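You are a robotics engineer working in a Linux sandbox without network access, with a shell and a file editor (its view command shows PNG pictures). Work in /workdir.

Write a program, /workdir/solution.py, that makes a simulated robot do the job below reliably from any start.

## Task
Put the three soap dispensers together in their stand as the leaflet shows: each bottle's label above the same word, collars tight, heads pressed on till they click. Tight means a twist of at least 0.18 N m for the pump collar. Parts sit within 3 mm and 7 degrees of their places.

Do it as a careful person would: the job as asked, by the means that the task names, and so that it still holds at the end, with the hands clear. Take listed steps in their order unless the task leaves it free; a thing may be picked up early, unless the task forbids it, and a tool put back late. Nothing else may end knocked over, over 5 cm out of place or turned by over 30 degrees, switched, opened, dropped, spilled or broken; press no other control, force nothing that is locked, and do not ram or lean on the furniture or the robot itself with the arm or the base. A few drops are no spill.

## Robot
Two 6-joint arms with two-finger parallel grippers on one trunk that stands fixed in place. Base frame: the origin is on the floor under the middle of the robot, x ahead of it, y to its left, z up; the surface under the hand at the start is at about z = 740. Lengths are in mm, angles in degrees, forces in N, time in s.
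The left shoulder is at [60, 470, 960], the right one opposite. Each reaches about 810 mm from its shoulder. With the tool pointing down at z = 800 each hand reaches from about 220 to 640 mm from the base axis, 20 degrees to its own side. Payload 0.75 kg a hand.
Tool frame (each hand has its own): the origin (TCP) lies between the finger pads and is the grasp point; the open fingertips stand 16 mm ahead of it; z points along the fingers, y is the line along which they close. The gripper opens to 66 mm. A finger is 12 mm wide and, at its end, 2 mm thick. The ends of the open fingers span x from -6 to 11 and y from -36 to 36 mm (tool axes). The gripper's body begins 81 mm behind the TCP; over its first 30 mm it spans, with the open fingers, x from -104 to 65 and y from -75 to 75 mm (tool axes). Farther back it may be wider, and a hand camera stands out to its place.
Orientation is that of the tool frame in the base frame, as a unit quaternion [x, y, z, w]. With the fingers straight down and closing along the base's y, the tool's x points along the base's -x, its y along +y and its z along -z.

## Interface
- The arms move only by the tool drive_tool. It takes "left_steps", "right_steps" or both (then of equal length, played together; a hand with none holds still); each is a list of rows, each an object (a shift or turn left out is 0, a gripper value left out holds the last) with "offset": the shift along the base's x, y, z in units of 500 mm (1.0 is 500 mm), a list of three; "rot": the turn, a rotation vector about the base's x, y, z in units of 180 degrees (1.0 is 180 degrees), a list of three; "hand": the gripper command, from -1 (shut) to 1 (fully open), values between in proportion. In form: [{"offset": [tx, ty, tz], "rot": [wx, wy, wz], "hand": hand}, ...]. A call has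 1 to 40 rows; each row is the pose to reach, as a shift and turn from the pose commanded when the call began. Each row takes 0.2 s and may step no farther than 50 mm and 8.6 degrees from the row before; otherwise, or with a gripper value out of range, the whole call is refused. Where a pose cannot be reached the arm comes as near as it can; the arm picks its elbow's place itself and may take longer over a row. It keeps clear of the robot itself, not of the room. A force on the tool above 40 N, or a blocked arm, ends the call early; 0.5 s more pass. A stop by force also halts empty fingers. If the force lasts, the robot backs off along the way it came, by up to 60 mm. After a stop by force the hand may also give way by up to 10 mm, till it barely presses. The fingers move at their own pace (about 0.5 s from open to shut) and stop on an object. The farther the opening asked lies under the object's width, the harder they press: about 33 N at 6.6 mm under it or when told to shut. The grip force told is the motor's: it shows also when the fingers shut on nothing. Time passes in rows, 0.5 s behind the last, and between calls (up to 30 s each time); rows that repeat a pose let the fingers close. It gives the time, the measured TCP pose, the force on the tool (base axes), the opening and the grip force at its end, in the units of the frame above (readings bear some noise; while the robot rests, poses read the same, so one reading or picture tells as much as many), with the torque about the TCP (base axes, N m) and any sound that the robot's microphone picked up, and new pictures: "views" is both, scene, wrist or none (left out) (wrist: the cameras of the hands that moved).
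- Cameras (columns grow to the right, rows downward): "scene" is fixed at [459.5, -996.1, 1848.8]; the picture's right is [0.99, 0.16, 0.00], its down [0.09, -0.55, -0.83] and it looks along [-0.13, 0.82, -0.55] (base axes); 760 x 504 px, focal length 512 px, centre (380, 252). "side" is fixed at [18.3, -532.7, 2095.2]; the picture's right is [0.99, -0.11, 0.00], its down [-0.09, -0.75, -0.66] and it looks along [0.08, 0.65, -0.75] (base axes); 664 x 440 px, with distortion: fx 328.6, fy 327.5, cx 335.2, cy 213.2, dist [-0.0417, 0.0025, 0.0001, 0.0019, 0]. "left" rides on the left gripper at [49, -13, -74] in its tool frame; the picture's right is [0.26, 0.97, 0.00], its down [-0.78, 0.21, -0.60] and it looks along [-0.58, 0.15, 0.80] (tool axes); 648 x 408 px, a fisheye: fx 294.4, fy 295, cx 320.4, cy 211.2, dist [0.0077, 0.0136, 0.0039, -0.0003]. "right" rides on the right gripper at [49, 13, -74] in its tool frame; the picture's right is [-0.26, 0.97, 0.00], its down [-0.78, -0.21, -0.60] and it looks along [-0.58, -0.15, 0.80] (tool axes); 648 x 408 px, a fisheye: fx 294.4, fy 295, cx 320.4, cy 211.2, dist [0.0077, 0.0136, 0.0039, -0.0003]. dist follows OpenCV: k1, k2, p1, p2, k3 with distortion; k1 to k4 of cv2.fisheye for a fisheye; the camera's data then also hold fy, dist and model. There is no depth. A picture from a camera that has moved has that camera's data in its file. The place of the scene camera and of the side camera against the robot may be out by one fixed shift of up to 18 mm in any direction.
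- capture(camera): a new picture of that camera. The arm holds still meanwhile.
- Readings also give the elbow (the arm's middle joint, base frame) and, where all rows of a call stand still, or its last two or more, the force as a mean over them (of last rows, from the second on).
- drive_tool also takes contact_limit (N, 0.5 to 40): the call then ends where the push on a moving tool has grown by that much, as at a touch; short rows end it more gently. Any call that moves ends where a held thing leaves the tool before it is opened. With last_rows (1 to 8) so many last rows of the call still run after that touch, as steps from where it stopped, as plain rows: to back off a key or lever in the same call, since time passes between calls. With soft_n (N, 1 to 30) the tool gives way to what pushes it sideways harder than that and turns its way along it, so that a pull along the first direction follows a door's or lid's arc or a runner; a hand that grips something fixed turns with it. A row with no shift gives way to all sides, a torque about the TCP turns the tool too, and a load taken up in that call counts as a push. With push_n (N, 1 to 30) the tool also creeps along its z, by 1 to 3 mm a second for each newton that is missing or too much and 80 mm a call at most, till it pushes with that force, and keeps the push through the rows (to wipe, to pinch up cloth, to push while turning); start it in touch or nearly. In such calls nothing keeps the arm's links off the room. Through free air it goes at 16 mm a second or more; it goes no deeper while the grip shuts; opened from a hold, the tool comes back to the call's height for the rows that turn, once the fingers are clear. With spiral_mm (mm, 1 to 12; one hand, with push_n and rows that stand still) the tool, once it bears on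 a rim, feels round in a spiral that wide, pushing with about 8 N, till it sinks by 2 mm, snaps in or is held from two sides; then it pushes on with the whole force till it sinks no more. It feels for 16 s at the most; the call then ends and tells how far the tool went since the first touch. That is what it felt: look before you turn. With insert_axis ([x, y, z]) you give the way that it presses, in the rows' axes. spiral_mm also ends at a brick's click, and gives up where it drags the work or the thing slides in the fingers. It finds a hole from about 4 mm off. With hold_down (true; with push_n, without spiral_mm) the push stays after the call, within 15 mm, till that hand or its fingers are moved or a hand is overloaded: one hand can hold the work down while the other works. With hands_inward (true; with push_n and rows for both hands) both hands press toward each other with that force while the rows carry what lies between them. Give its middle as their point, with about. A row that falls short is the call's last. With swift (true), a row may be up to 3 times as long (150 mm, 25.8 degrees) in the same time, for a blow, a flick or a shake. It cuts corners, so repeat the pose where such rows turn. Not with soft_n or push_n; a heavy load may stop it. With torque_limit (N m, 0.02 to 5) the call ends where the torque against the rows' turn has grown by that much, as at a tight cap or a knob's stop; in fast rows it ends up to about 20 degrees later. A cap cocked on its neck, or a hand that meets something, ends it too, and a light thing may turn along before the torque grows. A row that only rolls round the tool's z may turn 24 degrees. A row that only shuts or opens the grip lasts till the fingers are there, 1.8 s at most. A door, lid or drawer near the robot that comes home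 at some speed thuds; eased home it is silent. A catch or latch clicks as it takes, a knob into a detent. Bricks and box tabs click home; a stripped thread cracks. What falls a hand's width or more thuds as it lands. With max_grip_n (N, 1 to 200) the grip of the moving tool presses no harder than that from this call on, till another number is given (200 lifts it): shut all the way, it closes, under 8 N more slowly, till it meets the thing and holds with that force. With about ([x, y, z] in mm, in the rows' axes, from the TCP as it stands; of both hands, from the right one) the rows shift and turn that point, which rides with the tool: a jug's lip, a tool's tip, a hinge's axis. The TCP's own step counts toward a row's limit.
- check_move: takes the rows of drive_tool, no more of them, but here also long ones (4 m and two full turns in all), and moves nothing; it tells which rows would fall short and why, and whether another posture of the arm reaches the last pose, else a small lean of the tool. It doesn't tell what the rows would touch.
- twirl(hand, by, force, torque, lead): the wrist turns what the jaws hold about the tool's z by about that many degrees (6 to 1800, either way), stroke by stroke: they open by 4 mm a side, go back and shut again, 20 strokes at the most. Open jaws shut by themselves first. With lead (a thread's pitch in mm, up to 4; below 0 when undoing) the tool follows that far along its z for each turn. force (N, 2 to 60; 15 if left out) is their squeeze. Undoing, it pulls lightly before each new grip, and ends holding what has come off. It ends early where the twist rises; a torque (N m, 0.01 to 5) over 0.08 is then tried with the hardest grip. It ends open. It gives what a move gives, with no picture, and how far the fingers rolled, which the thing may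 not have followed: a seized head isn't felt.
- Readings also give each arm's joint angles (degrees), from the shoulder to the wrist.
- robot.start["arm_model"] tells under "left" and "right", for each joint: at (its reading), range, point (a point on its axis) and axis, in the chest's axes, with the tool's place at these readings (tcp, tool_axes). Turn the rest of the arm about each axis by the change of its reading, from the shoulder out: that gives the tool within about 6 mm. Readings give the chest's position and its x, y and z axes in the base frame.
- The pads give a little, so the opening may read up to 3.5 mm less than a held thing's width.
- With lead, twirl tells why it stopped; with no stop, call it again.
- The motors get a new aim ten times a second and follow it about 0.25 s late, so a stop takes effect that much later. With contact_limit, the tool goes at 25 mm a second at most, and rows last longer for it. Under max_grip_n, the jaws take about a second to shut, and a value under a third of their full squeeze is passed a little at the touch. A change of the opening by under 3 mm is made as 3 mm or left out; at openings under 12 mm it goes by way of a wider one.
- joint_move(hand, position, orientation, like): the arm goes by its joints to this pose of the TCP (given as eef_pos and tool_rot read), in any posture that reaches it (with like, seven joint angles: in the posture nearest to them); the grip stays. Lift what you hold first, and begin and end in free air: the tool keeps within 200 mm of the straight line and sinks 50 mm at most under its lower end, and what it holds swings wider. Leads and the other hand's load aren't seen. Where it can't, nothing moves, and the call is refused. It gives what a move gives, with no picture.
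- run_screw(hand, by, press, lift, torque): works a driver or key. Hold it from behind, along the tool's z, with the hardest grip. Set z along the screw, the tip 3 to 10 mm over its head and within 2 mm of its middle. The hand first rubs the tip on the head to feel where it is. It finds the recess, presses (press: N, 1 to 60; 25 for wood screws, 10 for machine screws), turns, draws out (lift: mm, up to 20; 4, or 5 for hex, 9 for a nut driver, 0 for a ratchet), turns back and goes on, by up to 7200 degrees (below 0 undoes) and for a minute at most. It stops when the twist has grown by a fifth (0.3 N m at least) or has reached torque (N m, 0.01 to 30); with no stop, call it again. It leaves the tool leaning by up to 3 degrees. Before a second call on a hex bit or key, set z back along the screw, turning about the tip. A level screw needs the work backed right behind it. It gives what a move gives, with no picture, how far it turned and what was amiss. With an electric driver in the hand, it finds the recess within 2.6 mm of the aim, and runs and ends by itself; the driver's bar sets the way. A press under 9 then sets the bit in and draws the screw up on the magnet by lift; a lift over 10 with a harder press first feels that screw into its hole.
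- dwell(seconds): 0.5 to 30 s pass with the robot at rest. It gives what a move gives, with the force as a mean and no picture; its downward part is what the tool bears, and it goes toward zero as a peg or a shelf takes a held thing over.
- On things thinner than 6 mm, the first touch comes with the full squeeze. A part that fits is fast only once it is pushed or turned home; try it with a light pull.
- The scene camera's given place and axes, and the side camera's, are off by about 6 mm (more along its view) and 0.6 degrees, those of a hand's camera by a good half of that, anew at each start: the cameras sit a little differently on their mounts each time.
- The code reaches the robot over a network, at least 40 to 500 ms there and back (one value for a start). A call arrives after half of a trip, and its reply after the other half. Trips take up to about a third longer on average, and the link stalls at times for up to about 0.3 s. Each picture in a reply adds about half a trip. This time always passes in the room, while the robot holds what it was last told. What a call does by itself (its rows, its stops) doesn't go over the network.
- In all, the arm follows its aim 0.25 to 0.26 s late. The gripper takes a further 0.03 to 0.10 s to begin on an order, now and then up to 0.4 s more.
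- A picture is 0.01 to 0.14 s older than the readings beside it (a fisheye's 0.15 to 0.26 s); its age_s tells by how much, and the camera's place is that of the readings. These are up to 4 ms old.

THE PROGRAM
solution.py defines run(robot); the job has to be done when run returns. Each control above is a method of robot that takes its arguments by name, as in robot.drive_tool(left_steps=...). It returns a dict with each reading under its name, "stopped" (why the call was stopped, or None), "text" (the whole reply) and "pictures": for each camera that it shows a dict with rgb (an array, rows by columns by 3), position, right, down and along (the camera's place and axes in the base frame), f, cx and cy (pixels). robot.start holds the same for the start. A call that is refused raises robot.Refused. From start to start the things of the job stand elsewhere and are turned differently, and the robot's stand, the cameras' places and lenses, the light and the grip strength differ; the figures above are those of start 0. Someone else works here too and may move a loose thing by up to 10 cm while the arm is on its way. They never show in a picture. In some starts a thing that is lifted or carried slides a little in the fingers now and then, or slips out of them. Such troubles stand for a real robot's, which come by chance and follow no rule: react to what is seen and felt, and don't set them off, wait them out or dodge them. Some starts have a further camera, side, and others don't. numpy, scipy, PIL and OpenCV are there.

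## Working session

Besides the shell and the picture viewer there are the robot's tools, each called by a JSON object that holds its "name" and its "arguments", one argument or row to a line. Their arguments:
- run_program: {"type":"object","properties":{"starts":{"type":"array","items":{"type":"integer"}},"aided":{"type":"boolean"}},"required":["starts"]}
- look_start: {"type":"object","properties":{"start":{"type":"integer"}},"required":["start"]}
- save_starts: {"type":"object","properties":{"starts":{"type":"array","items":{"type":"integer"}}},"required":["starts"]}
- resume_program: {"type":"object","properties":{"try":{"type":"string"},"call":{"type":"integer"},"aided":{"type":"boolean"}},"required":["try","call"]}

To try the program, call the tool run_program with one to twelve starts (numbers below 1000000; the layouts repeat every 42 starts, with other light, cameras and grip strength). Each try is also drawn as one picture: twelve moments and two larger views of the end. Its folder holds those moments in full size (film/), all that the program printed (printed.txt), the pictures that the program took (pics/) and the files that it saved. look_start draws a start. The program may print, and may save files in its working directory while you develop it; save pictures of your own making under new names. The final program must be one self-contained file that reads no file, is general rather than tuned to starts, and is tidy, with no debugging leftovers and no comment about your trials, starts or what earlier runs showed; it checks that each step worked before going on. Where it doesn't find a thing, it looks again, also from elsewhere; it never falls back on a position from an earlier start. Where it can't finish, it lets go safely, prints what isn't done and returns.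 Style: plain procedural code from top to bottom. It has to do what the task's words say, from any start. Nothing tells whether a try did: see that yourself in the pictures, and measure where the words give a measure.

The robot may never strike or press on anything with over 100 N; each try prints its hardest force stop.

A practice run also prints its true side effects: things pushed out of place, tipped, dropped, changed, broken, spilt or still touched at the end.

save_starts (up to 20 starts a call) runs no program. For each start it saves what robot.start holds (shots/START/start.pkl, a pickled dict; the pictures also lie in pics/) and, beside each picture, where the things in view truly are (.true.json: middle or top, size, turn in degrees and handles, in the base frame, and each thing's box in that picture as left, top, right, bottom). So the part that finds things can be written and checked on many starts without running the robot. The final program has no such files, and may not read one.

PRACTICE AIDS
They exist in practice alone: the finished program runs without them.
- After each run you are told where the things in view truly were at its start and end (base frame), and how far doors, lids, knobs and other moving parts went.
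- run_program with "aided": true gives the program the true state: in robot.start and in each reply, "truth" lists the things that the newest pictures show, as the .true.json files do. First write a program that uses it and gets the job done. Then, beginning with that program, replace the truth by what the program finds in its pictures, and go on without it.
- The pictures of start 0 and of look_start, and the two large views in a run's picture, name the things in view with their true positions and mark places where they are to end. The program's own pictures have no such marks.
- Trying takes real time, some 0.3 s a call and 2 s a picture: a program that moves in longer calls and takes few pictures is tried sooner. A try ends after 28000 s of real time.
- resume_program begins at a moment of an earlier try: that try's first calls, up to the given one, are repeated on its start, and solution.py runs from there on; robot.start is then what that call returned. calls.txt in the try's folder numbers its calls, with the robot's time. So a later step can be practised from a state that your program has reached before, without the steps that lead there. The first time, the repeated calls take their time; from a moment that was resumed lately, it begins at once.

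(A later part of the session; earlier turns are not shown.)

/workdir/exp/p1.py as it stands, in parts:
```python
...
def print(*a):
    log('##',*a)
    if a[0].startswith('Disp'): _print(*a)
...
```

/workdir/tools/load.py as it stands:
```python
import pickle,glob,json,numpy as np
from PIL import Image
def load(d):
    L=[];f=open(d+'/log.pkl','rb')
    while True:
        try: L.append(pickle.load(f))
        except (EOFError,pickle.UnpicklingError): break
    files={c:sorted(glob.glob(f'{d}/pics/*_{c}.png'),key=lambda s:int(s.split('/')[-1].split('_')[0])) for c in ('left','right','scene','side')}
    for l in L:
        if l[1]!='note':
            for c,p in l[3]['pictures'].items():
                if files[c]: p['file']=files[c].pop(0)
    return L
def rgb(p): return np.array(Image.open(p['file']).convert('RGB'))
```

```bash
cd /workdir; for s in 1207 1184 1197; do echo == $s; grep -n "PULL\|haul\|  !\|pull\|##\|RELAY" runs/022_start$s/dev.txt | head -70| cut -c1-250; done
```

```text
== 1207
18:11 58s RELAY head [321.8 -75.3 751.7] yaw -92 tilt 0 ('T', [321, -91], -2.0, 0, [752.0, 773.0]) s0.69 right cost 0 grip 160/0 to [ 322. -253.  750.] lean 0 cpu 33
24:24 115s PULL stand [513.3 -70.9 750.6] yaw 91 tilt 0 ('T', [512, -76], -179.0, 1, [750.0, 786.0]) s0.61 to stand [455.8 -70.9 750.6] yaw 91 tilt 0
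26:25 120s     pull stand d [-1.  -1.7 -0.8] [ 0.   0.  -0.6] s0.53/200 ('T', [512, -76], -179.0, 1, [750.0, 786.0])
28:31 129s     haul [-0.1 -0.9 -7.6] [ 0.1  0.3 -0.3] [0. 1. 7.] 38.4
29:32 130s     haul [-1.9 -2.1 -7. ] [-0.6  0.6  0.3] [ 0.  2. 10.] 38.4
30:33 131s   ! ['stopped in row 2 (right hand): the force on the tool passed its limit at 40 N (the readings are from after the stop); the commanded pose is now the me']
31:33 131s     haul [ 6.  -5.  -7.3] [-0.4  0.5 -0.4] [-8.  4. 13.] 38.4
33:36 138s     pull stand d [ 0.6  1.6 -0.2] [ 0.   0.  -0.5] s0.53/342 ('T', [510, -79], -179.0, 1, [750.0, 786.0])
34:36 138s PULL stand [510.1 -74.7 749.7] yaw 90 tilt 0 ('T', [510, -79], -179.0, 1, [750.0, 786.0]) s0.53 to stand [456.6 -74.7 749.7] yaw 90 tilt 0
36:37 142s     pull stand d [ 0.1 -0.7 -0.1] [ 0.  0. -0.] s0.52/190 ('T', [510, -79], -179.0, 1, [750.0, 786.0])
38:40 147s     haul [ 0.6  0.8 -8.7] [ 0.1 -0.1  0. ] [-1. -2.  7.] 38.4
39:41 149s   ! ['stopped in row 2 (right hand): the force on the tool passed its limit at 40 N (the readings are from after the stop); the commanded pose is now the me']
40:41 149s     haul [-1.4 -3.  -8.2] [-0.4  0.4 -0.4] [-1. -1. 10.] 38.4
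42:44 156s     pull stand d [0.9 0.5 0.5] [ 0.   0.  -0.3] s0.53/352 ('T', [508, -83], 180.0, 1, [750.0, 786.0])
43:44 156s PULL stand [508.5 -79.1 750.1] yaw 90 tilt 0 ('T', [508, -83], 180.0, 1, [750.0, 786.0]) s0.53 to stand [456.2 -79.1 750.1] yaw 90 tilt 0
45:45 160s     pull stand d [-0.4 -0.3 -0.6] [0.  0.  0.1] s0.52/208 ('T', [508, -83], 180.0, 1, [750.0, 786.0])
47:48 165s     haul [-0.  -0.7 -8. ] [-0.2  0.2  0.2] [-0.  1.  7.] 38.4
48:49 166s     haul [-0.2 -1.  -7.9] [-0.4  0.1  0.1] [ 0.  1. 10.] 38.4
49:50 167s   ! ['stopped in row 2 (right hand): the force on the tool passed its limit at 40 N (the readings are from after the stop); the commanded pose is now the me']
50:50 167s     haul [ 5.  -3.1 -7.8] [-0.6  0.4 -0.1] [-10.   2.  13.] 38.4
52:53 174s     pull stand d [-1.1  0.3  0.4] [ 0.   0.  -0.2] s0.55/348 ('T', [505, -85], 180.0, 1, [750.0, 786.0])
53:53 174s PULL stand [505.  -80.7 749.8] yaw 89 tilt 0 ('T', [505, -85], 180.0, 1, [750.0, 786.0]) s0.55 to stand [456.  -80.7 749.8] yaw 89 tilt 0
55:54 178s     pull stand d [ 0.  -0.6  0.3] [ 0.  0. -0.] s0.52/208 ('T', [505, -85], 180.0, 1, [750.0, 786.0])
57:57 183s     haul [-0.  -2.6 -8.3] [-0.7  0.2 -0. ] [-0.  3.  7.] 38.4
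58:58 184s     haul [ 0.  -2.6 -8. ] [-0.6  0.1  0. ] [ 0.  5. 10.] 38.4
59:59 185s   ! ['stopped in row 2 (right hand): the force on the tool passed its limit at 40 N (the readings are from after the stop); the commanded pose is now the me']
60:59 185s     haul [ 6.9 -3.2 -7.9] [ 0.2 -0.2 -0.1] [-10.   6.  13.] 38.4
62:62 192s     pull stand d [-0.2  0.6 -0.4] [ 0.   0.  -0.1] s0.53/358 ('T', [504, -86], 179.0, 1, [750.0, 786.0])
63:62 192s PULL stand [504.1 -81.9 749.6] yaw 89 tilt 0 ('T', [504, -86], 179.0, 1, [750.0, 786.0]) s0.53 to stand [455.8 -81.9 749.6] yaw 89 tilt 0
65:63 196s     pull stand d [ 0.  -0.5  0.1] [ 0.  0. -0.] s0.51/204 ('T', [504, -86], 179.0, 1, [750.0, 786.0])
67:66 202s     haul [ 0.1 -1.5 -6.9] [-0.4 -0.3 -0.2] [-1.  2.  7.] 38.4
68:67 203s     haul [-0.4 -3.7 -5.3] [-0.7  0.2  0.6] [-0.  3. 10.] 38.4
69:68 204s     haul [ 4.7 -4.9 -5.4] [ 0.  -0.1 -0.3] [-9.  7. 12.] 38.4
70:69 205s   ! ['stopped in row 2 (right hand): the force on the tool passed its limit at 40 N (the readings are from after the stop); the commanded pose is now the me']
71:69 205s     haul [11.3 -5.6 -5.3] [-0.1  0.2 -0.1] [-12.   7.  13.] 38.4
73:72 212s     pull stand d [-2.  -0.5  1.5] [ 0.  -0.   0.3] s0.55/337 ('T', [496, -90], 179.0, 0, [752.0, 786.0])
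74:72 212s PULL stand [495.8 -86.5 751.2] yaw 89 tilt 0 ('T', [496, -90], 179.0, 0, [752.0, 786.0]) s0.55 to stand [455.8 -86.5 751.2] yaw 89 tilt 0
76:73 216s     pull stand d [-0.5  0.8 -0.6] [0.  0.  0.1] s0.53/202 ('T', [496, -90], 179.0, 0, [752.0, 786.0])
78:77 222s     haul [-2.4 -1.9 -8.9] [-0.8  0.4  0.3] [ 0. -0.  7.] 38.4
79:78 223s     haul [-0.3 -1.4 -6.3] [-0.8 -0.   0.7] [ 4.  3. 11.] 38.4
80:79 224s   ! ['stopped in row 2 (right hand): the force on the tool passed its limit at 40 N (the readings are from after the stop); the commanded pose is now the me']
81:79 224s     haul [ 4.9 -4.3 -8.9] [ 0.   0.3 -0.2] [-7.  3. 13.] 38.4
83:82 230s     pull stand d [0.5 0.1 0.4] [ 0.   0.  -0.1] s0.56/345 ('T', [494, -95], 179.0, 0, [752.0, 786.0])
84:82 230s PULL stand [494.2 -90.4 751. ] yaw 89 tilt 0 ('T', [494, -95], 179.0, 0, [752.0, 786.0]) s0.56 to stand [455.8 -90.4 751. ] yaw 89 tilt 0
86:83 234s     pull stand d [-0.1 -0.3  0.3] [-0.  -0.  -0.2] s0.52/195 ('T', [494, -95], 179.0, 0, [752.0, 786.0])
88:87 240s     haul [-1.  -2.5 -8.3] [-0.3  0.4 -0. ] [-0.  2.  7.] 38.4
89:88 241s     haul [-1.5 -2.9 -8.3] [-0.5  0.5  0. ] [ 2.  4. 10.] 38.4
90:89 242s   ! ['stopped in row 2 (right hand): the force on the tool passed its limit at 40 N (the readings are from after the stop); the commanded pose is now the me']
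91:89 242s     haul [ 3.9 -3.4 -7.8] [-0.3  0.3 -0.3] [-5.  6. 13.] 38.4
93:92 249s     pull stand d [ 0.5 -0.5  0.5] [ 0.   0.  -0.1] s0.56/345 ('T', [492, -97], 178.0, 0, [752.0, 786.0])
94:92 249s PULL stand [492.4 -93.1 751.7] yaw 88 tilt 0 ('T', [492, -97], 178.0, 0, [752.0, 786.0]) s0.56 to stand [455.6 -93.1 751.7] yaw 88 tilt 0
96:93 253s     pull stand d [-0.  -0.  -0.1] [ 0.  0. -0.] s0.52/199 ('T', [492, -97], 178.0, 0, [752.0, 786.0])
98:96 258s     haul [ -0.1  -0.1 -10.4] [-0.2  0.5  0.1] [-0.  0.  7.] 38.4
99:97 259s   ! ['stopped in row 2 (right hand): the force on the tool passed its limit at 40 N (the readings are from after the stop); the commanded pose is now the me']
100:97 259s     haul [ -1.1  -1.6 -10.3] [-0.6  0.5  0.1] [ 0.  0. 11.] 38.4
102:100 266s     pull stand d [0.  1.2 0.1] [ 0.  0. -0.] s0.56/345 ('T', [491, -98], 178.0, 0, [752.0, 786.0])
103:100 266s RELAY bottleb [494.7  94.4 752.4] yaw -78 tilt 0 ('T', [493, 90], 9.0, 0, [752.0, 859.0]) s0.64 left cost 17 grip -90/0 to [498. 249. 750.] lean 0 cpu 45
109:108 296s RELAY collar [ 541.5 -160.6  751.1] yaw 0 tilt 0 ('T', [416, -193], -88.0, 0, [752.0, 770.0]) s0.68 right cost 19 grip 90/0 to [ 417. -379.  750.] lean 0 cpu 46
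115:116 320s PULL stand [491.  -93.8 751.7] yaw 88 tilt 0 ('T', [491, -98], 178.0, 0, [752.0, 786.0]) s0.56 to stand [482.5  26.5 751.7] yaw 0 tilt 0
117:118 330s     pull stand d [-0.4  0.4 -0.7] [-0.   0.   0.2] s0.57/270 ('T', [491, -98], 178.0, 0, [752.0, 786.0])
119:122 337s     haul [9.8 8.6 0.2] [ 0.6 -0.2  0.7] [-3. 11.  0.] 19.0
120:123 338s     haul [9.1 9.4 0.1] [0.6 0.8 1.8] [-8.  7. -0.] 19.4
121:124 340s     haul [6.8 4.5 0.5] [0.6 1.3 3.1] [-7.  5. -0.] 19.4
122:125 342s     haul [7.3 5.5 0.5] [1.  0.9 3.5] [-4.  5. -0.] 19.4
123:126 343s     haul [ 3.  -1.6  0.5] [0.6 0.6 3.8] [-1.  4. -1.] 20.5
124:127 345s     haul [ 1.9 -2.2  0.9] [0.6 0.3 3.8] [ 1.  3. -1.] 20.9
125:128 347s     haul [-0.1 -5.2  0.7] [0.5 0.2 3.5] [ 2.  1. -1.] 21.7
126:129 348s     haul [-0.3 -7.8  1.1] [ 0.8 -0.3  3.4] [ 3. -0. -1.] 22.4
128:132 358s     pull stand d [10.5 -0.5 -0.7] [0.  0.  6.3] s0.29/423 ('T', [513, 20], 104.0, 0, [752.0, 786.0])
129:132 358s ## Trying again, as the stand is not where the hand left it.
== 1184
24:14 101s PULL stand [587.  264.7 753.1] yaw 7 tilt 0 ('T', [595, 260], 97.0, 0, [752.0, 786.0]) s0.61 to stand [532.  264.7 753.1] yaw 7 tilt 0
26:15 111s     pull stand d [-0.9  0.4 -0.4] [0.  0.  0.1] s0.57/272 ('T', [595, 260], 97.0, 0, [752.0, 786.0])
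28:18 116s     haul [-4.1  1.6 -7.7] [0.2 1.  0.2] [ 2. -1.  7.] 38.2
29:19 117s     haul [-0.8 -0.3 -3.1] [-0.2  0.2  0.5] [ 7. -3. 10.] 38.2
30:20 119s   ! ['stopped in row 2 (left hand): the force on the tool passed its limit at 40 N (the readings are from after the stop); the commanded pose is now the mea']
31:20 119s     haul [ 2.1 -0.6 -8. ] [ 0.3  0.3 -0.9] [-8. -0. 11.] 38.2
33:23 125s     pull stand d [-0.5  1.   0.2] [ 0.   0.  -0.2] s0.59/457 ('T', [591, 260], 95.0, 0, [752.0, 786.0])
34:23 125s PULL stand [582.4 264.9 752.9] yaw 6 tilt 0 ('T', [591, 260], 95.0, 0, [752.0, 786.0]) s0.59 to stand [534.2 264.9 752.9] yaw 6 tilt 0
36:24 128s     pull stand d [-0.3  0.2 -0.8] [0. 0. 0.] s0.55/273 ('T', [591, 260], 95.0, 0, [752.0, 786.0])
38:27 133s     haul [-2.5  0.5 -6.7] [0.3 0.7 0.1] [-0.  0.  7.] 38.2
39:28 134s     haul [-2.8  0.7 -6.3] [0.4 0.7 0.3] [ 4. -1. 10.] 38.2
40:29 135s   ! ['stopped in row 2 (left hand): the force on the tool passed its limit at 40 N (the readings are from after the stop); the commanded pose is now the mea']
41:29 135s     haul [ 2.7  0.5 -6.7] [ 0.3  0.3 -0.4] [-4. -1. 12.] 38.2
43:32 142s     pull stand d [1.4 0.3 0.9] [0. 0. 0.] s0.60/461 ('T', [587, 261], 95.0, 0, [752.0, 786.0])
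44:32 142s PULL stand [578.1 266.1 753. ] yaw 5 tilt 0 ('T', [587, 261], 95.0, 0, [752.0, 786.0]) s0.60 to stand [535.4 266.1 753. ] yaw 5 tilt 0
46:33 146s     pull stand d [ 1.6 -1.2  0.1] [-0.  -0.  -0.1] s0.21/275 ('T', [520, 255], 92.0, 0, [752.0, 786.0])
47:33 146s ## Trying again, as the stand is no longer where it was.
51:36 158s RELAY seal [417.7 296.9 752.6] yaw 7 tilt 0 ('T', [426, 295], 179.0, 0, [752.0, 761.0]) s0.68 left cost 19 grip -30/0 to [308. 598. 752.] lean 0 cpu 44
57:44 183s RELAY collar [304.5 169.6 752.4] yaw -18 tilt 0 ('T', [541, 449], 107.0, 0, [752.0, 770.0]) s0.64 left cost 43 grip -30/0 to [295. 389. 752.] lean 0 cpu 45
65:51 204s RELAY head [431.4  84.3 751.5] yaw -122 tilt 0 ('T', [431, 72], -32.0, 0, [752.0, 773.0]) s0.67 left cost 61 grip 20/12 to [498.  54. 752.] lean 0 cpu 47
71:58 225s RELAY head [304.   85.5 752.2] yaw -10 tilt 0 ('T', [322, 82], 79.0, 0, [752.0, 773.0]) s0.67 right cost 55 grip 38/12 to [ 430. -100.  752.] lean 0 cpu 48
79:68 254s RELAY spring [376.4  82.4 751. ] yaw 16 tilt 0 ('T', [381, 82], -113.0, 0, [752.0, 768.0]) s0.48 left cost 20 grip -75/0 to [444. 598. 752.] lean 0 cpu 50
85:76 281s PULL stand [511.4 259.3 751.8] yaw 3 tilt 0 ('T', [520, 255], 92.0, 0, [752.0, 786.0]) s0.62 to stand [315.2 -48.  751.8] yaw 0 tilt 0
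87:77 287s     pull stand d [-1.1 -0.5  0.1] [0. 0. 0.] s0.58/238 ('T', [520, 255], 92.0, 0, [752.0, 786.0])
89:80 293s     haul [ 0.9  5.1 -0.4] [0.  0.3 2.3] [-11.  -1.   0.] 38.2
90:81 295s     haul [ 2.   5.8 -0.2] [-0.1  0.6  2.7] [-11.  -5.   0.] 38.2
91:82 297s     haul [ 1.5  4.4 -0.2] [-0.   0.2  2.6] [-10. -10.   0.] 38.2
92:83 299s     haul [ 5.1  3.5 -0.6] [-0.2 -0.2  2.1] [ -9. -14.   0.] 38.2
93:84 301s     haul [ 0.3 -0.6 -0.5] [-0.5  0.2  0.7] [ -9. -16.   1.] 38.2
94:85 304s     haul [-3.  -6.2 -0.4] [-0.9  0.   0.2] [ -6. -17.   1.] 38.2
95:86 306s     haul [-1.1 -5.4 -1. ] [-0.9 -0.3  0.1] [ -3. -16.   1.] 38.2
96:87 308s     haul [ 3.1 -1.6 -0.8] [-0.9 -0.2  0.5] [ -2. -14.   1.] 38.2
98:90 315s     pull stand d [0.2 1.9 0.1] [0.  0.  0.1] s0.56/392 ('T', [326, -51], 90.0, 0, [752.0, 786.0])
102:90 315s RELAY bottleb [340.7 491.2 751.8] yaw -152 tilt 0 ('T', [351, 490], -64.0, 0, [752.0, 859.0]) s0.65 left cost 121 grip 180/0 to [376. 333. 752.] lean 0 cpu 58
148:133 428s RELAY seal [615.3 547.4 750.1] yaw 0 tilt 65 ('T', [630, 543], -30.0, 63, [734.0, 765.0]) s0.57 left cost 225 grip 165/-68 to [498. 530. 754.] lean 19 cpu 65
253:267 740s   ! ['stopped in row 22 (right hand): the torque grew by the amount asked; the commanded pose is now the measured one']
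280:322 846s   ! ['stopped in row 28 (right hand): the torque grew by the amount asked; the commanded pose is now the measured one']
307:371 939s   ! ['stopped in row 26 (left hand): the torque grew by the amount asked; the commanded pose is now the measured one']
367:438 1077s   ! ['heard: snap']
381:453 1104s   ! ['heard: snap']
398:469 1135s   ! ['heard: snap']
403:472 1143s ## Dispenser 1: done
404:472 1143s ## Dispenser 2: done
405:472 1143s ## Dispenser 3: done
== 1197
24:14 89s PULL stand [582.5 107.  751.8] yaw 13 tilt 0 ('T', [585, 99], 102.0, 0, [752.0, 786.0]) s0.60 to stand [538.5 107.  751.8] yaw 13 tilt 0
26:15 113s     pull stand d [-0.6 -1.2  0.6] [0.  0.  0.4] s0.55/238 ('T', [585, 99], 102.0, 0, [752.0, 786.0])
28:18 118s     haul [ 0.2 -1.1 -7.3] [ 0.3 -0.1  0.1] [-1.  1.  7.] 38.2
29:19 119s     haul [-2.2 -0.5 -7. ] [ 0.3  0.3 -0.2] [-0.  2. 10.] 38.2
30:20 120s   ! ['stopped in row 2 (left hand): the force on the tool passed its limit at 40 N (the readings are from after the stop); the commanded pose is now the mea']
31:20 120s     haul [ 0.7  1.5 -7.3] [ 0.3  0.3 -0.4] [-5.  1. 13.] 38.2
34:23 127s     pull stand d [-0.4  0.5  0.5] [0.  0.  0.6] s0.56/378 ('T', [580, 102], 101.0, 0, [752.0, 786.0])
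35:23 127s PULL stand [575.6 108.3 752.9] yaw 13 tilt 0 ('T', [580, 102], 101.0, 0, [752.0, 786.0]) s0.56 to stand [537.8 108.3 752.9] yaw 13 tilt 0
37:24 131s     pull stand d [-0.6 -0.8  0.1] [ 0.   0.  -0.4] s0.57/205 ('T', [580, 102], 101.0, 0, [752.0, 786.0])
39:30 140s     haul [-3.3  0.7 -8.1] [ 0.1  1.2 -0.3] [0. 1. 7.] 38.2
40:31 141s     haul [-1.5  2.4 -5.8] [-0.3  0.4  0.6] [ 6. -1. 10.] 38.2
41:32 142s   ! ['stopped in row 2 (left hand): the force on the tool passed its limit at 40 N (the readings are from after the stop); the commanded pose is now the mea']
42:32 142s     haul [ 2.7  1.2 -8.1] [ 0.4 -0.2 -0.1] [-4. -5. 13.] 38.2
44:35 149s     pull stand d [ 0.7 -0.4 -0. ] [ 0.   0.  -0.3] s0.59/388 ('T', [577, 103], 102.0, 0, [752.0, 786.0])
45:35 149s RELAY seal [453.8  11.8 753.3] yaw 0 tilt 0 ('T', [455, 6], -18.0, 0, [752.0, 761.0]) s0.67 left cost 27 grip 105/-12 to [390. 305. 752.] lean 0 cpu 42
51:43 174s RELAY head [ 301.8 -146.8  751.9] yaw 62 tilt 0 ('T', [348, -259], 173.0, 0, [752.0, 773.0]) s0.70 right cost 0 grip 0/0 to [ 430. -239.  752.] lean 0 cpu 43
57:51 196s RELAY collar [461.8  61.1 753.2] yaw 0 tilt 0 ('T', [464, 56], 19.0, 0, [752.0, 770.0]) s0.59 left cost 18 grip -180/0 to [471. 305. 752.] lean 0 cpu 44
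63:61 229s RELAY spring [ 420.3 -158.   754.4] yaw -20 tilt 0 ('T', [420, -163], -26.0, 0, [752.0, 768.0]) s0.58 right cost 0 grip 60/0 to [ 417. -365.  752.] lean 0 cpu 44
69:69 252s RELAY head [444.2 -57.  751.8] yaw 101 tilt 0 ('T', [437, -240], 119.0, 0, [752.0, 773.0]) s0.69 right cost 18 grip -20/0 to [ 335. -351.  752.] lean 0 cpu 45
75:78 274s RELAY spring [303.5  71.5 754.3] yaw -18 tilt 0 ('T', [607, -117], 95.0, 0, [752.0, 768.0]) s0.54 left cost 8 grip -45/0 to [363. 361. 752.] lean 0 cpu 46
81:86 298s PULL stand [572.4 109.3 752.9] yaw 13 tilt 0 ('T', [577, 103], 102.0, 0, [752.0, 786.0]) s0.59 to stand [333.  -48.  752.9] yaw 0 tilt 0
83:87 304s     pull stand d [ 2.2  0.8 -1.5] [ 0.   0.  -0.4] s0.61/199 ('T', [577, 103], 102.0, 0, [752.0, 786.0])
85:91 312s     haul [ 4.3  9.6 -1. ] [0.1 0.4 2.9] [-11.  -0.   0.] 38.2
86:92 314s     haul [ 4.3  6.8 -1.1] [-0.3  0.4  2.3] [-12.  -6.   0.] 38.2
87:93 316s     haul [ 6.5  4.1 -1. ] [-0.5  0.1  2. ] [-14.  -9.   1.] 38.2
88:94 318s     haul [ 1.9  1.4 -0.9] [-0.9  0.5  1.9] [-16. -11.   1.] 38.5
89:95 320s     haul [ 6.   4.4 -0.7] [-0.7  0.6  2.5] [-14. -14.   2.] 38.5
90:96 322s     haul [-3.6 -4.9 -0.6] [-0.9  0.4  0.4] [-11. -16.   2.] 38.5
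91:97 323s     haul [-4.  -7.7 -0.4] [-1.1  0.3 -0.9] [ -7. -17.   2.] 38.5
92:98 325s     haul [ 2.1 -3.9 -0.3] [-1.2  0.2 -0. ] [ -5. -16.   2.] 38.5
94:101 333s     pull stand d [ 0.3  1.7 -0. ] [ 0.   0.  -0.2] s0.62/418 ('T', [335, -53], 89.0, 0, [752.0, 786.0])
97:101 333s RELAY bottleo [552.7 509.7 766.9] yaw 1 tilt 90 ('T', [559, 557], -177.0, 90, [740.0, 790.0]) s0.67 left cost 77 grip 180/-45 to [457. 180. 752.] lean 0 cpu 51
219:233 636s ## Trying again, as the collar is no longer where it was.
248:277 745s   ! ['stopped in row 22 (right hand): the torque grew by the amount asked; the commanded pose is now the measured one']
275:322 835s   ! ['stopped in row 33 (right hand): the torque grew by the amount asked; the commanded pose is now the measured one']
304:364 918s   ! ['stopped in row 22 (left hand): the torque grew by the amount asked; the commanded pose is now the measured one']
309:369 924s RELAY spring [ 609.2 -109.3  752.6] yaw -24 tilt 0 ('T', [607, -117], 95.0, 0, [752.0, 768.0]) s0.48 right cost 110 grip 15/35 to [ 444. -309.  752.] lean 0 cpu 78
366:441 1084s   ! ['heard: snap']
380:457 1114s   ! ['heard: snap']
394:472 1142s   ! ['heard: snap']
399:475 1151s ## Dispenser 1: done
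400:475 1151s ## Dispenser 2: done
401:475 1151s ## Dispenser 3: done
```

```bash
cd /workdir; cat tools/calls.py; cat tools/devlog.py; python tools/calls.py runs/022_start1207 28 36 | cut -c1-330;  python tools/calls.py runs/022_start1207 120 130 | cut -c1-330; python tools/calls.py runs/022_start1184 16 21 | cut -c1-330; python tools/calls.py runs/022_start1184 78 88 | cut -c1-330
```

```text
exec(open('/workdir/tools/h.py').read())
L=[l for l in load(sys.argv[1]) if l[1]!='note']; a,b=int(sys.argv[2]),int(sys.argv[3]); cmd={}
for l in L:
    o=l[3]
    for h in HANDS:
        p,R=np.array(o[h+'_eef_pos']),Rotation.from_quat(o[h+'_tool_rot']).as_matrix(); rows=l[2].get(h+'_steps')
        if l[0]==0: cmd[h]=p,R
        if rows:
            cmd[h]=(p,R) if o['stopped'] else (cmd[h][0]+500*np.array(rows[-1]['offset']),rot(180*np.array(rows[-1]['rot']))@cmd[h][1])
            if a<=l[0]<=b:
                q,qc=inverse(h,p,R),inverse(h,*cmd[h])
                print(l[0],h[0],len(rows),p,'c-m',(cmd[h][0]-p).round(1),rotvec(cmd[h][1]@R.T).round(1),'q',None if q is None else q.round(),'F',np.round(o[h+'_ft_force']),o[h+'_opening'],[x[:70] for x in o['text'].splitlines() if not x.startswith(('left_','right_','clock','chest','left joints','right joints','stops so far','head pan'))] or '')
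print('real %.0f s'%(L[-1][4]-L[0][4]))
import pickle as _pk, time as _tm
np.set_printoptions(precision=2,suppress=True,linewidth=200)
class Logged:
    def __init__(s,robot):
        s.r=robot; s.Refused=robot.Refused; s.start=robot.start; s.f=open('log.pkl','wb'); s.n=0; s.truth=robot.start.get('truth'); s.put('start',{},robot.start); s.last=robot.start
    def put(s,name,kw,o):
        d={k:v for k,v in o.items() if k not in('pictures',)}
        d['pictures']={c:{k:v for k,v in p.items() if k!='rgb'} for c,p in o.get('pictures',{}).items()}
        _pk.dump((s.n,name,kw,d,_tm.time(),_tm.process_time()),s.f); s.f.flush()
    def note(s,tag,data):
        _pk.dump((s.n,'note',tag,data,_tm.time(),_tm.process_time()),s.f); s.f.flush()
    def __getattr__(s,name):
        def f(**kw):
            o=getattr(s.r,name)(**kw); s.n+=1; s.put(name,kw,o)
            if 'truth' in o: s.truth=o['truth']
            s.last=o
            return o
        return f
28 r 2 [549.5 -76.8 773.7] c-m [4.5 2.3 1.8] [ 0.4 -1.8 -0.6] q [ 30.  61.  50.  33.  57. -79.] F [-8. -4.  4.] 51.7 
29 r 2 [551.9 -75.6 778.2] c-m [3.  4.2 4. ] [-0.1 -1.7 -0.3] q [ 30.  61.  49.  33.  58. -78.] F [-18. -10.   3.] 51.7 
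30 r 3 [551.9 -75.1 777.8] c-m [3.2 4.  5. ] [ 0.3 -1.9 -0.4] q [ 30.  61.  48.  33.  58. -78.] F [-5. -5.  4.] 38.4 
31 r 2 [551.9 -75.1 777.8] c-m [ 5.8  7.4 22.8] [ 0.8 -3.  -0.2] q [ 30.  61.  48.  32.  58. -78.] F [-4. -2. -5.] 38.4 
32 r 2 [550.4 -76.3 778.5] c-m [ 9.2 11.1 35.9] [ 2.1 -4.1 -0.6] q [ 31.  61.  48.  31.  59. -77.] F [ -7.  -2. -15.] 38.4 
33 r 2 [549.4 -79.2 778.3] c-m [0. 0. 0.] [0. 0. 0.] q [ 30.  60.  50.  32.  58. -78.] F [-19. -10.   1.] 38.4 ['stopped in row 2 (right hand): the force on the tool passed its limit ']
34 r 2 [549.3 -78.5 778.8] c-m [ 0.1 -0.7 -0.5] [-0.1 -0.1 -0.1] q [ 30.  61.  50.  32.  58. -78.] F [-1. -1.  2.] 52.1 
35 r 7 [551.3 -77.4 825.5] c-m [ 0.6 -0.9 16.1] [ 0.4 -1.1 -0.1] q [ 30.  57.  48.  31.  63. -74.] F [10.  6. -6.] 66.1 
36 r 12 [ 508.5 -198.2  936.1] c-m [-3.3 -1.9  8.2] [ 0.4 -1.2 -0.8] q [ 33.  37.  58.  -4.  86. -58.] F [ 5.  4. -5.] 66.1 
real 2901 s
120 l 2 [356.6 -99.1 783.8] c-m [ 3.7 -2.4  4. ] [-0.6 -1.6  0.6] q [ 60.  58.  51.  12.  51. -41.] F [-10.  17.   3.] 33.8 
121 l 2 [357.9 -98.8 783.9] c-m [ 1.7 -2.9  3.9] [-0.7 -1.5  0.8] q [ 59.  59.  50.  12.  51. -41.] F [-7. 12.  2.] 19.0 
122 l 6 [359.5 -52.  782.7] c-m [-6.4 -5.9  9.5] [-0.7 -1.3 -0.2] q [ 56.  52.  63.  18.  49. -60.] F [ 15. -19.  -4.] 19.0 
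123 l 5 [358.8 -12.8 781.3] c-m [-14.   -9.5   8.3] [-0.9 -1.5 -2. ] q [ 52.  49.  70.  22.  52. -76.] F [ 9. -9. -4.] 19.4 
124 l 5 [363.6  19.9 780.7] c-m [-10.8  -5.3   8.3] [-1.2 -2.2 -3.4] q [ 49.  47.  73.  24.  56. -89.] F [ 13. -14.  -5.] 19.4 
125 l 5 [378.2  56.2 780.3] c-m [-6.7 -4.8  8.5] [-1.7 -2.3 -3.6] q [  45.   47.   73.   22.   62. -101.] F [ 13. -14.  -2.] 19.4 
126 l 5 [394.2  81.1 780. ] c-m [ 0.1  3.1 -3.1] [-0.9 -1.6 -3.6] q [  42.   49.   70.   21.   68. -113.] F [-7.  3.  4.] 20.5 
127 l 5 [419.4 107.7 780.4] c-m [ 3.2  3.6 -2.4] [-1.3 -1.6 -3.5] q [  39.   52.   64.   17.   76. -124.] F [-10.   4.   2.] 20.9 
128 l 5 [448.2 126.1 780.5] c-m [ 6.3  6.2 -1.3] [-1.5 -1.7 -3.1] q [  37.   58.   52.   13.   86. -134.] F [-6.  2.  4.] 21.7 
129 l 6 [482.1 137.9 781.6] c-m [ 6.4  8.8 -1.2] [-2.  -1.3 -3. ] q [  35.   69.   30.    9.  100. -143.] F [ 0. -5.  4.] 22.4 
130 l 5 [485.3 136.7 788.3] c-m [ 1.  -1.6  1.9] [-1.8 -1.5  0. ] q [  35.   69.   28.    9.  101. -142.] F [-17.  13.   2.] 34.2 
real 2901 s
16 l 7 [600.1 210.4 789.4] c-m [ 3.  -0.4 -1.9] [0.3 0.1 0.4] q [28. 53. 59. -9. 55. 41.] F [ 1. -2.  3.] 52.0 
17 l 2 [599.6 209.5 788.7] c-m [ 3.6 -0.3  0.4] [ 0.3 -0.   0.2] q [28. 53. 59. -9. 55. 41.] F [-14.   7.   3.] 38.2 
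18 l 2 [597.3 210.6 789.6] c-m [11.  -4.2 19.8] [-0.6 -2.1 -0.2] q [28. 53. 59. -9. 57. 41.] F [-17.   8.  -9.] 38.2 
19 l 2 [600.4 208.8 794.3] c-m [14.1 -5.7 31. ] [-0.9 -3.3 -0.7] q [28. 53. 58. -9. 56. 42.] F [-10.   5. -12.] 38.2 
20 l 2 [595.  208.2 789.4] c-m [0. 0. 0.] [0. 0. 0.] q [29. 52. 60. -9. 55. 41.] F [-6.  3. -3.] 38.2 ['stopped in row 2 (left hand): the force on the tool passed its limit a']
21 l 2 [595.5 207.9 789.5] c-m [-0.5  0.3 -0.1] [0.1 0.1 0. ] q [29. 52. 60. -9. 55. 41.] F [ 6. -3.  1.] 52.2 
real 2497 s
78 l 7 [520.7 295.9 785.8] c-m [ -3.2   2.2 -10.5] [ 0.4  0.6 -0.4] q [21. 39. 86. -1. 53. 27.] F [ 1. -1.  3.] 53.8 
79 l 2 [520.4 295.5 785.3] c-m [-3.   2.7 -9.5] [ 0.6  0.7 -0.4] q [21. 39. 86. -1. 52. 26.] F [-5.  3.  4.] 38.2 
80 l 7 [476.4 298.4 785.3] c-m [-11.1  -6.3  -4.2] [ 0.6  1.1 -2.8] q [23. 33. 98. -1. 47. 30.] F [18. -4. -2.] 38.2 
81 l 7 [434.  290.4 785.4] c-m [-12.4  -9.9  -4.9] [ 0.4  0.6 -3.3] q [ 26.  28. 107.  -1.  42.  33.] F [18. -2. -5.] 38.2 
82 l 7 [395.9 269.7 785.5] c-m [-10.8 -11.3  -4.3] [-0.2  0.5 -3.3] q [ 31.  25. 113.  -1.  39.  38.] F [13. -1. -7.] 38.2 
83 l 7 [369.7 236.5 785.3] c-m [-12.1 -14.3  -1.6] [-0.8  0.1 -2.9] q [ 37.  24. 114.  -1.  38.  43.] F [14. -2. -6.] 38.2 
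84 l 8 [343.7 185.9 785.3] c-m [ -6.8 -13.6  -5.1] [-0.7  0.1 -1.5] q [ 45.  26. 111.  -0.  40.  49.] F [-7. 14. -1.] 38.2 
85 l 9 [326.9 121.1 785.4] c-m [ -3.2 -11.1  -1.9] [-1.2 -0.1 -1.1] q [ 53.  31. 102.  -0.  44.  55.] F [-7. 13. -4.] 38.2 
86 l 9 [321.6  53.  784.8] c-m [ -5.5 -12.2   1.4] [-1.6  0.2 -1. ] q [58. 38. 87. -1. 51. 61.] F [-7. 16. -4.] 38.2 
87 l 10 [322.4 -16.9 784.9] c-m [-12.  -14.2   2.8] [-1.6  0.3 -1.4] q [62. 49. 65. -1. 61. 65.] F [-9. 22. -1.] 38.2 
88 l 3 [323.2 -18.7 786.6] c-m [-2.9 -1.3 -0.7] [-0.6  0.3 -0.3] q [62. 50. 65. -1. 62. 65.] F [-0.  0.  0.] 52.2 
real 2497 s
```

```bash
cd /workdir; cat tools/h.py | head -60; ls runs/022_start1204; cat runs/022_start1204/printed.txt | head -30; python - <<'E'
exec(open('/workdir/tools/h.py').read())
L=[l for l in load('runs/022_start1204') if l[1]!='note']
for u in L[-3][3].get('truth') or []: print(u)
print([ (l[0],len(l[3].get('truth') or [])) for l in L[-12:]])
E
```

```text
import sys,pickle,json,time,os,glob
os.environ['OPENBLAS_NUM_THREADS']='1'
for _f in sorted(glob.glob('/workdir/src/*.py')): exec(compile(open(_f).read(),_f,'exec'))
exec(open('/workdir/tools/load.py').read())
np.set_printoptions(precision=2,suppress=True,linewidth=200)
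def reset():
    S.clear(); S.update({k:{} for k in ('q','aim','mount','view')},snaps=0,held=dict.fromkeys(HANDS),failed=[])
    for k,n in (('offset',6),('slack',6),('shift',3),('lean',3)): S[k]={h:np.zeros(n) for h in HANDS}
def replay(d,upto=10**9,frm=0):
    reset(); V=[]; L=load(d)
    for l in L:
        if l[1]=='note' or l[0]>upto: continue
        o=l[3]
        if 'left_eef_pos' not in o: continue
        for c,p in o['pictures'].items():
            if c in HANDS: p['rgb']=rgb(p)
        take(o)
        for h in HANDS:
            if h in o['pictures']: v=S['view'][h]; v['n']=l[0]; v['file']=o['pictures'][h]['file']; V.append(v)
    return L,V
def truths(L):
    T={}
    for l in L:
        if l[1]!='note':
            for t in l[3].get('truth') or []: T.setdefault((t['name'],tuple(t['centre'])),t)
    return list(T.values())
def show(ims,cols,name='a',sc=1.,r=True):
    ims=[cv2.resize(np.ascontiguousarray(i[::-1,::-1] if r else i),None,fx=sc,fy=sc,interpolation=cv2.INTER_CUBIC) if sc!=1 else (i[::-1,::-1] if r else i) for i in ims]
    ims=[np.dstack([i]*3) if i.ndim==2 else i for i in ims]
    h=max(i.shape[0] for i in ims);w=max(i.shape[1] for i in ims);M=np.zeros((h*-(-len(ims)//cols),w*cols,3),np.uint8)
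    for k,i in enumerate(ims): M[k//cols*h:k//cols*h+i.shape[0],k%cols*w:k%cols*w+i.shape[1]]=np.clip(i,0,255)
    Image.fromarray(M).save(f'/workdir/view/{name}.png')
def calibrated(d,upto=10**9,nsurvey=10):
    L,V=replay(d,upto); f=d+'/cal.pkl'
    if os.path.exists(f): S.update(pickle.load(open(f,'rb')))
    else:
        Vs=[v for v in V if v['n']<=nsurvey]; calibrate(Vs,matched_rays(Vs)); pickle.dump({k:S[k] for k in ('offset','shift','lean')},open(f,'wb'))
    for v in V: aim_view(v)
    return L,V
def rectify(v,c,half,px,up=UP):
    """virtual pinhole looking at c, with world-up up; half-width in mm at c"""
    w=unit(c-v['eye']); r=unit(np.cross(w,up)) if abs(w@up)<.97 else unit(np.cross(w,v['axes'][:,1])); dn=np.cross(w,r); s=np.linspace(-half,half,px)
    return cv2.remap(v['rgb'],*project(v,c+s[None,:,None]*r+s[:,None,None]*dn).astype(np.float32).transpose(2,0,1),cv2.INTER_CUBIC)
KIND={'seal':'seal','collar':'collar','spring':'spring','head':'head','soap':'pump','bottle':'bottle','stand':'stand'}
def from_truth(t):
    k=[v for n,v in KIND.items() if n in t['name']][0]; p=np.array(t['centre'],float); p[2]=t['foot_top_z'][0] if k!='pump' else t['foot_top_z'][1]-29
    yaw=(t['yaw'] or 0)+(-90 if k in('stand','bottle','head') else 0)
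    return new_thing(k,p,rot_z(yaw))
def overlay(v,things,c,half,px,covers=()):
    im=rectify(v,c,half,px); w=unit(c-v['eye']); r=unit(np.cross(w,UP)) if abs(w@UP)<.97 else unit(np.cross(w,v['axes'][:,1])); dn=np.cross(w,r)
    for t in things:
        P=seen_outline(t,v,covers)[0]-v['eye']; P=P/(P@w)[:,None]*norm(c-v['eye']); uv=(np.stack([P@r,P@dn],1)/half+1)/2*(px-1)
        for u in uv.round().astype(int):
            if 0<=u[0]<px and 0<=u[1]<px: im[u[1],u[0]]=(0,255,255)
    return im
def logged(d):
    L,V=replay(d); S.update([l[3] for l in L if l[1]=='note' and l[2]=='cal'][0])
    for v in V: aim_view(v)
    return L,V
def view_at(V,n,h=None): return [v for v in V if v['n']<=n and (h is None or v['hand']==h)][-1]
calls.txt
dev.txt
film
film.png
log.pkl
pics
printed.txt
solution.py
Dispenser 1: done
Dispenser 2: done
Dispenser 3: done
{'name': 'dispenser stand', 'centre': [323.0, -52.0, 769.0], 'size': [270.0, 80.0, 34.0], 'yaw': -89.0, 'tilt': 0, 'foot_top_z': [752.0, 786.0]}
{'name': 'blue dispenser bottle', 'centre': [321.0, 37.0, 817.0], 'size': [50.0, 50.0, 107.0], 'yaw': -89.0, 'tilt': 0, 'foot_top_z': [764.0, 871.0]}
{'name': 'neck seal', 'centre': [323.0, -52.0, 869.0], 'size': [24.0, 24.0, 9.0], 'yaw': 80.0, 'tilt': 0, 'foot_top_z': [865.0, 874.0]}
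{'name': 'soap pump', 'centre': [321.0, 38.0, 854.0], 'size': [23.0, 23.0, 105.0], 'yaw': -51.0, 'tilt': 0, 'foot_top_z': [802.0, 907.0]}
{'name': 'pump spring', 'centre': [323.0, -53.0, 888.0], 'size': [18.0, 17.0, 16.0], 'yaw': 164.0, 'tilt': 0, 'foot_top_z': [880.0, 896.0]}
{'name': 'green dispenser bottle', 'centre': [323.0, -52.0, 817.0], 'size': [50.0, 50.0, 107.0], 'yaw': -90.0, 'tilt': 0, 'foot_top_z': [764.0, 871.0]}
{'name': 'neck seal', 'centre': [321.0, 38.0, 869.0], 'size': [24.0, 24.0, 9.0], 'yaw': -96.0, 'tilt': 0, 'foot_top_z': [865.0, 874.0]}
{'name': 'soap pump', 'centre': [325.0, -142.0, 854.0], 'size': [23.0, 23.0, 105.0], 'yaw': 81.0, 'tilt': 0, 'foot_top_z': [802.0, 907.0]}
{'name': 'pump spring', 'centre': [321.0, 37.0, 888.0], 'size': [18.0, 17.0, 16.0], 'yaw': -170.0, 'tilt': 0, 'foot_top_z': [880.0, 896.0]}
{'name': 'orange dispenser bottle', 'centre': [324.0, -142.0, 817.0], 'size': [50.0, 50.0, 107.0], 'yaw': -90.0, 'tilt': 0, 'foot_top_z': [764.0, 871.0]}
{'name': 'neck seal', 'centre': [324.0, -142.0, 869.0], 'size': [24.0, 24.0, 9.0], 'yaw': 180.0, 'tilt': 0, 'foot_top_z': [865.0, 874.0]}
{'name': 'soap pump', 'centre': [323.0, -52.0, 854.0], 'size': [23.0, 23.0, 105.0], 'yaw': -43.0, 'tilt': 0, 'foot_top_z': [802.0, 907.0]}
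{'name': 'pump spring', 'centre': [325.0, -142.0, 888.0], 'size': [18.0, 17.0, 16.0], 'yaw': 6.0, 'tilt': 0, 'foot_top_z': [880.0, 896.0]}
{'name': 'pump collar', 'centre': [323.0, -52.0, 871.0], 'size': [34.0, 34.0, 18.0], 'yaw': 85.0, 'tilt': 0, 'foot_top_z': [862.0, 880.0]}
{'name': 'pump head', 'centre': [311.0, -54.0, 907.0], 'size': [26.0, 49.0, 21.0], 'yaw': -81.0, 'tilt': 1, 'foot_top_z': [896.0, 918.0]}
{'name': 'pump collar', 'centre': [321.0, 37.0, 871.0], 'size': [34.0, 34.0, 18.0], 'yaw': -86.0, 'tilt': 0, 'foot_top_z': [862.0, 880.0]}
[(460, 16), (461, 16), (462, 16), (463, 16), (464, 16), (465, 16), (466, 16), (467, 16), (468, 16), (469, 16), (470, 16), (471, 16)]
```

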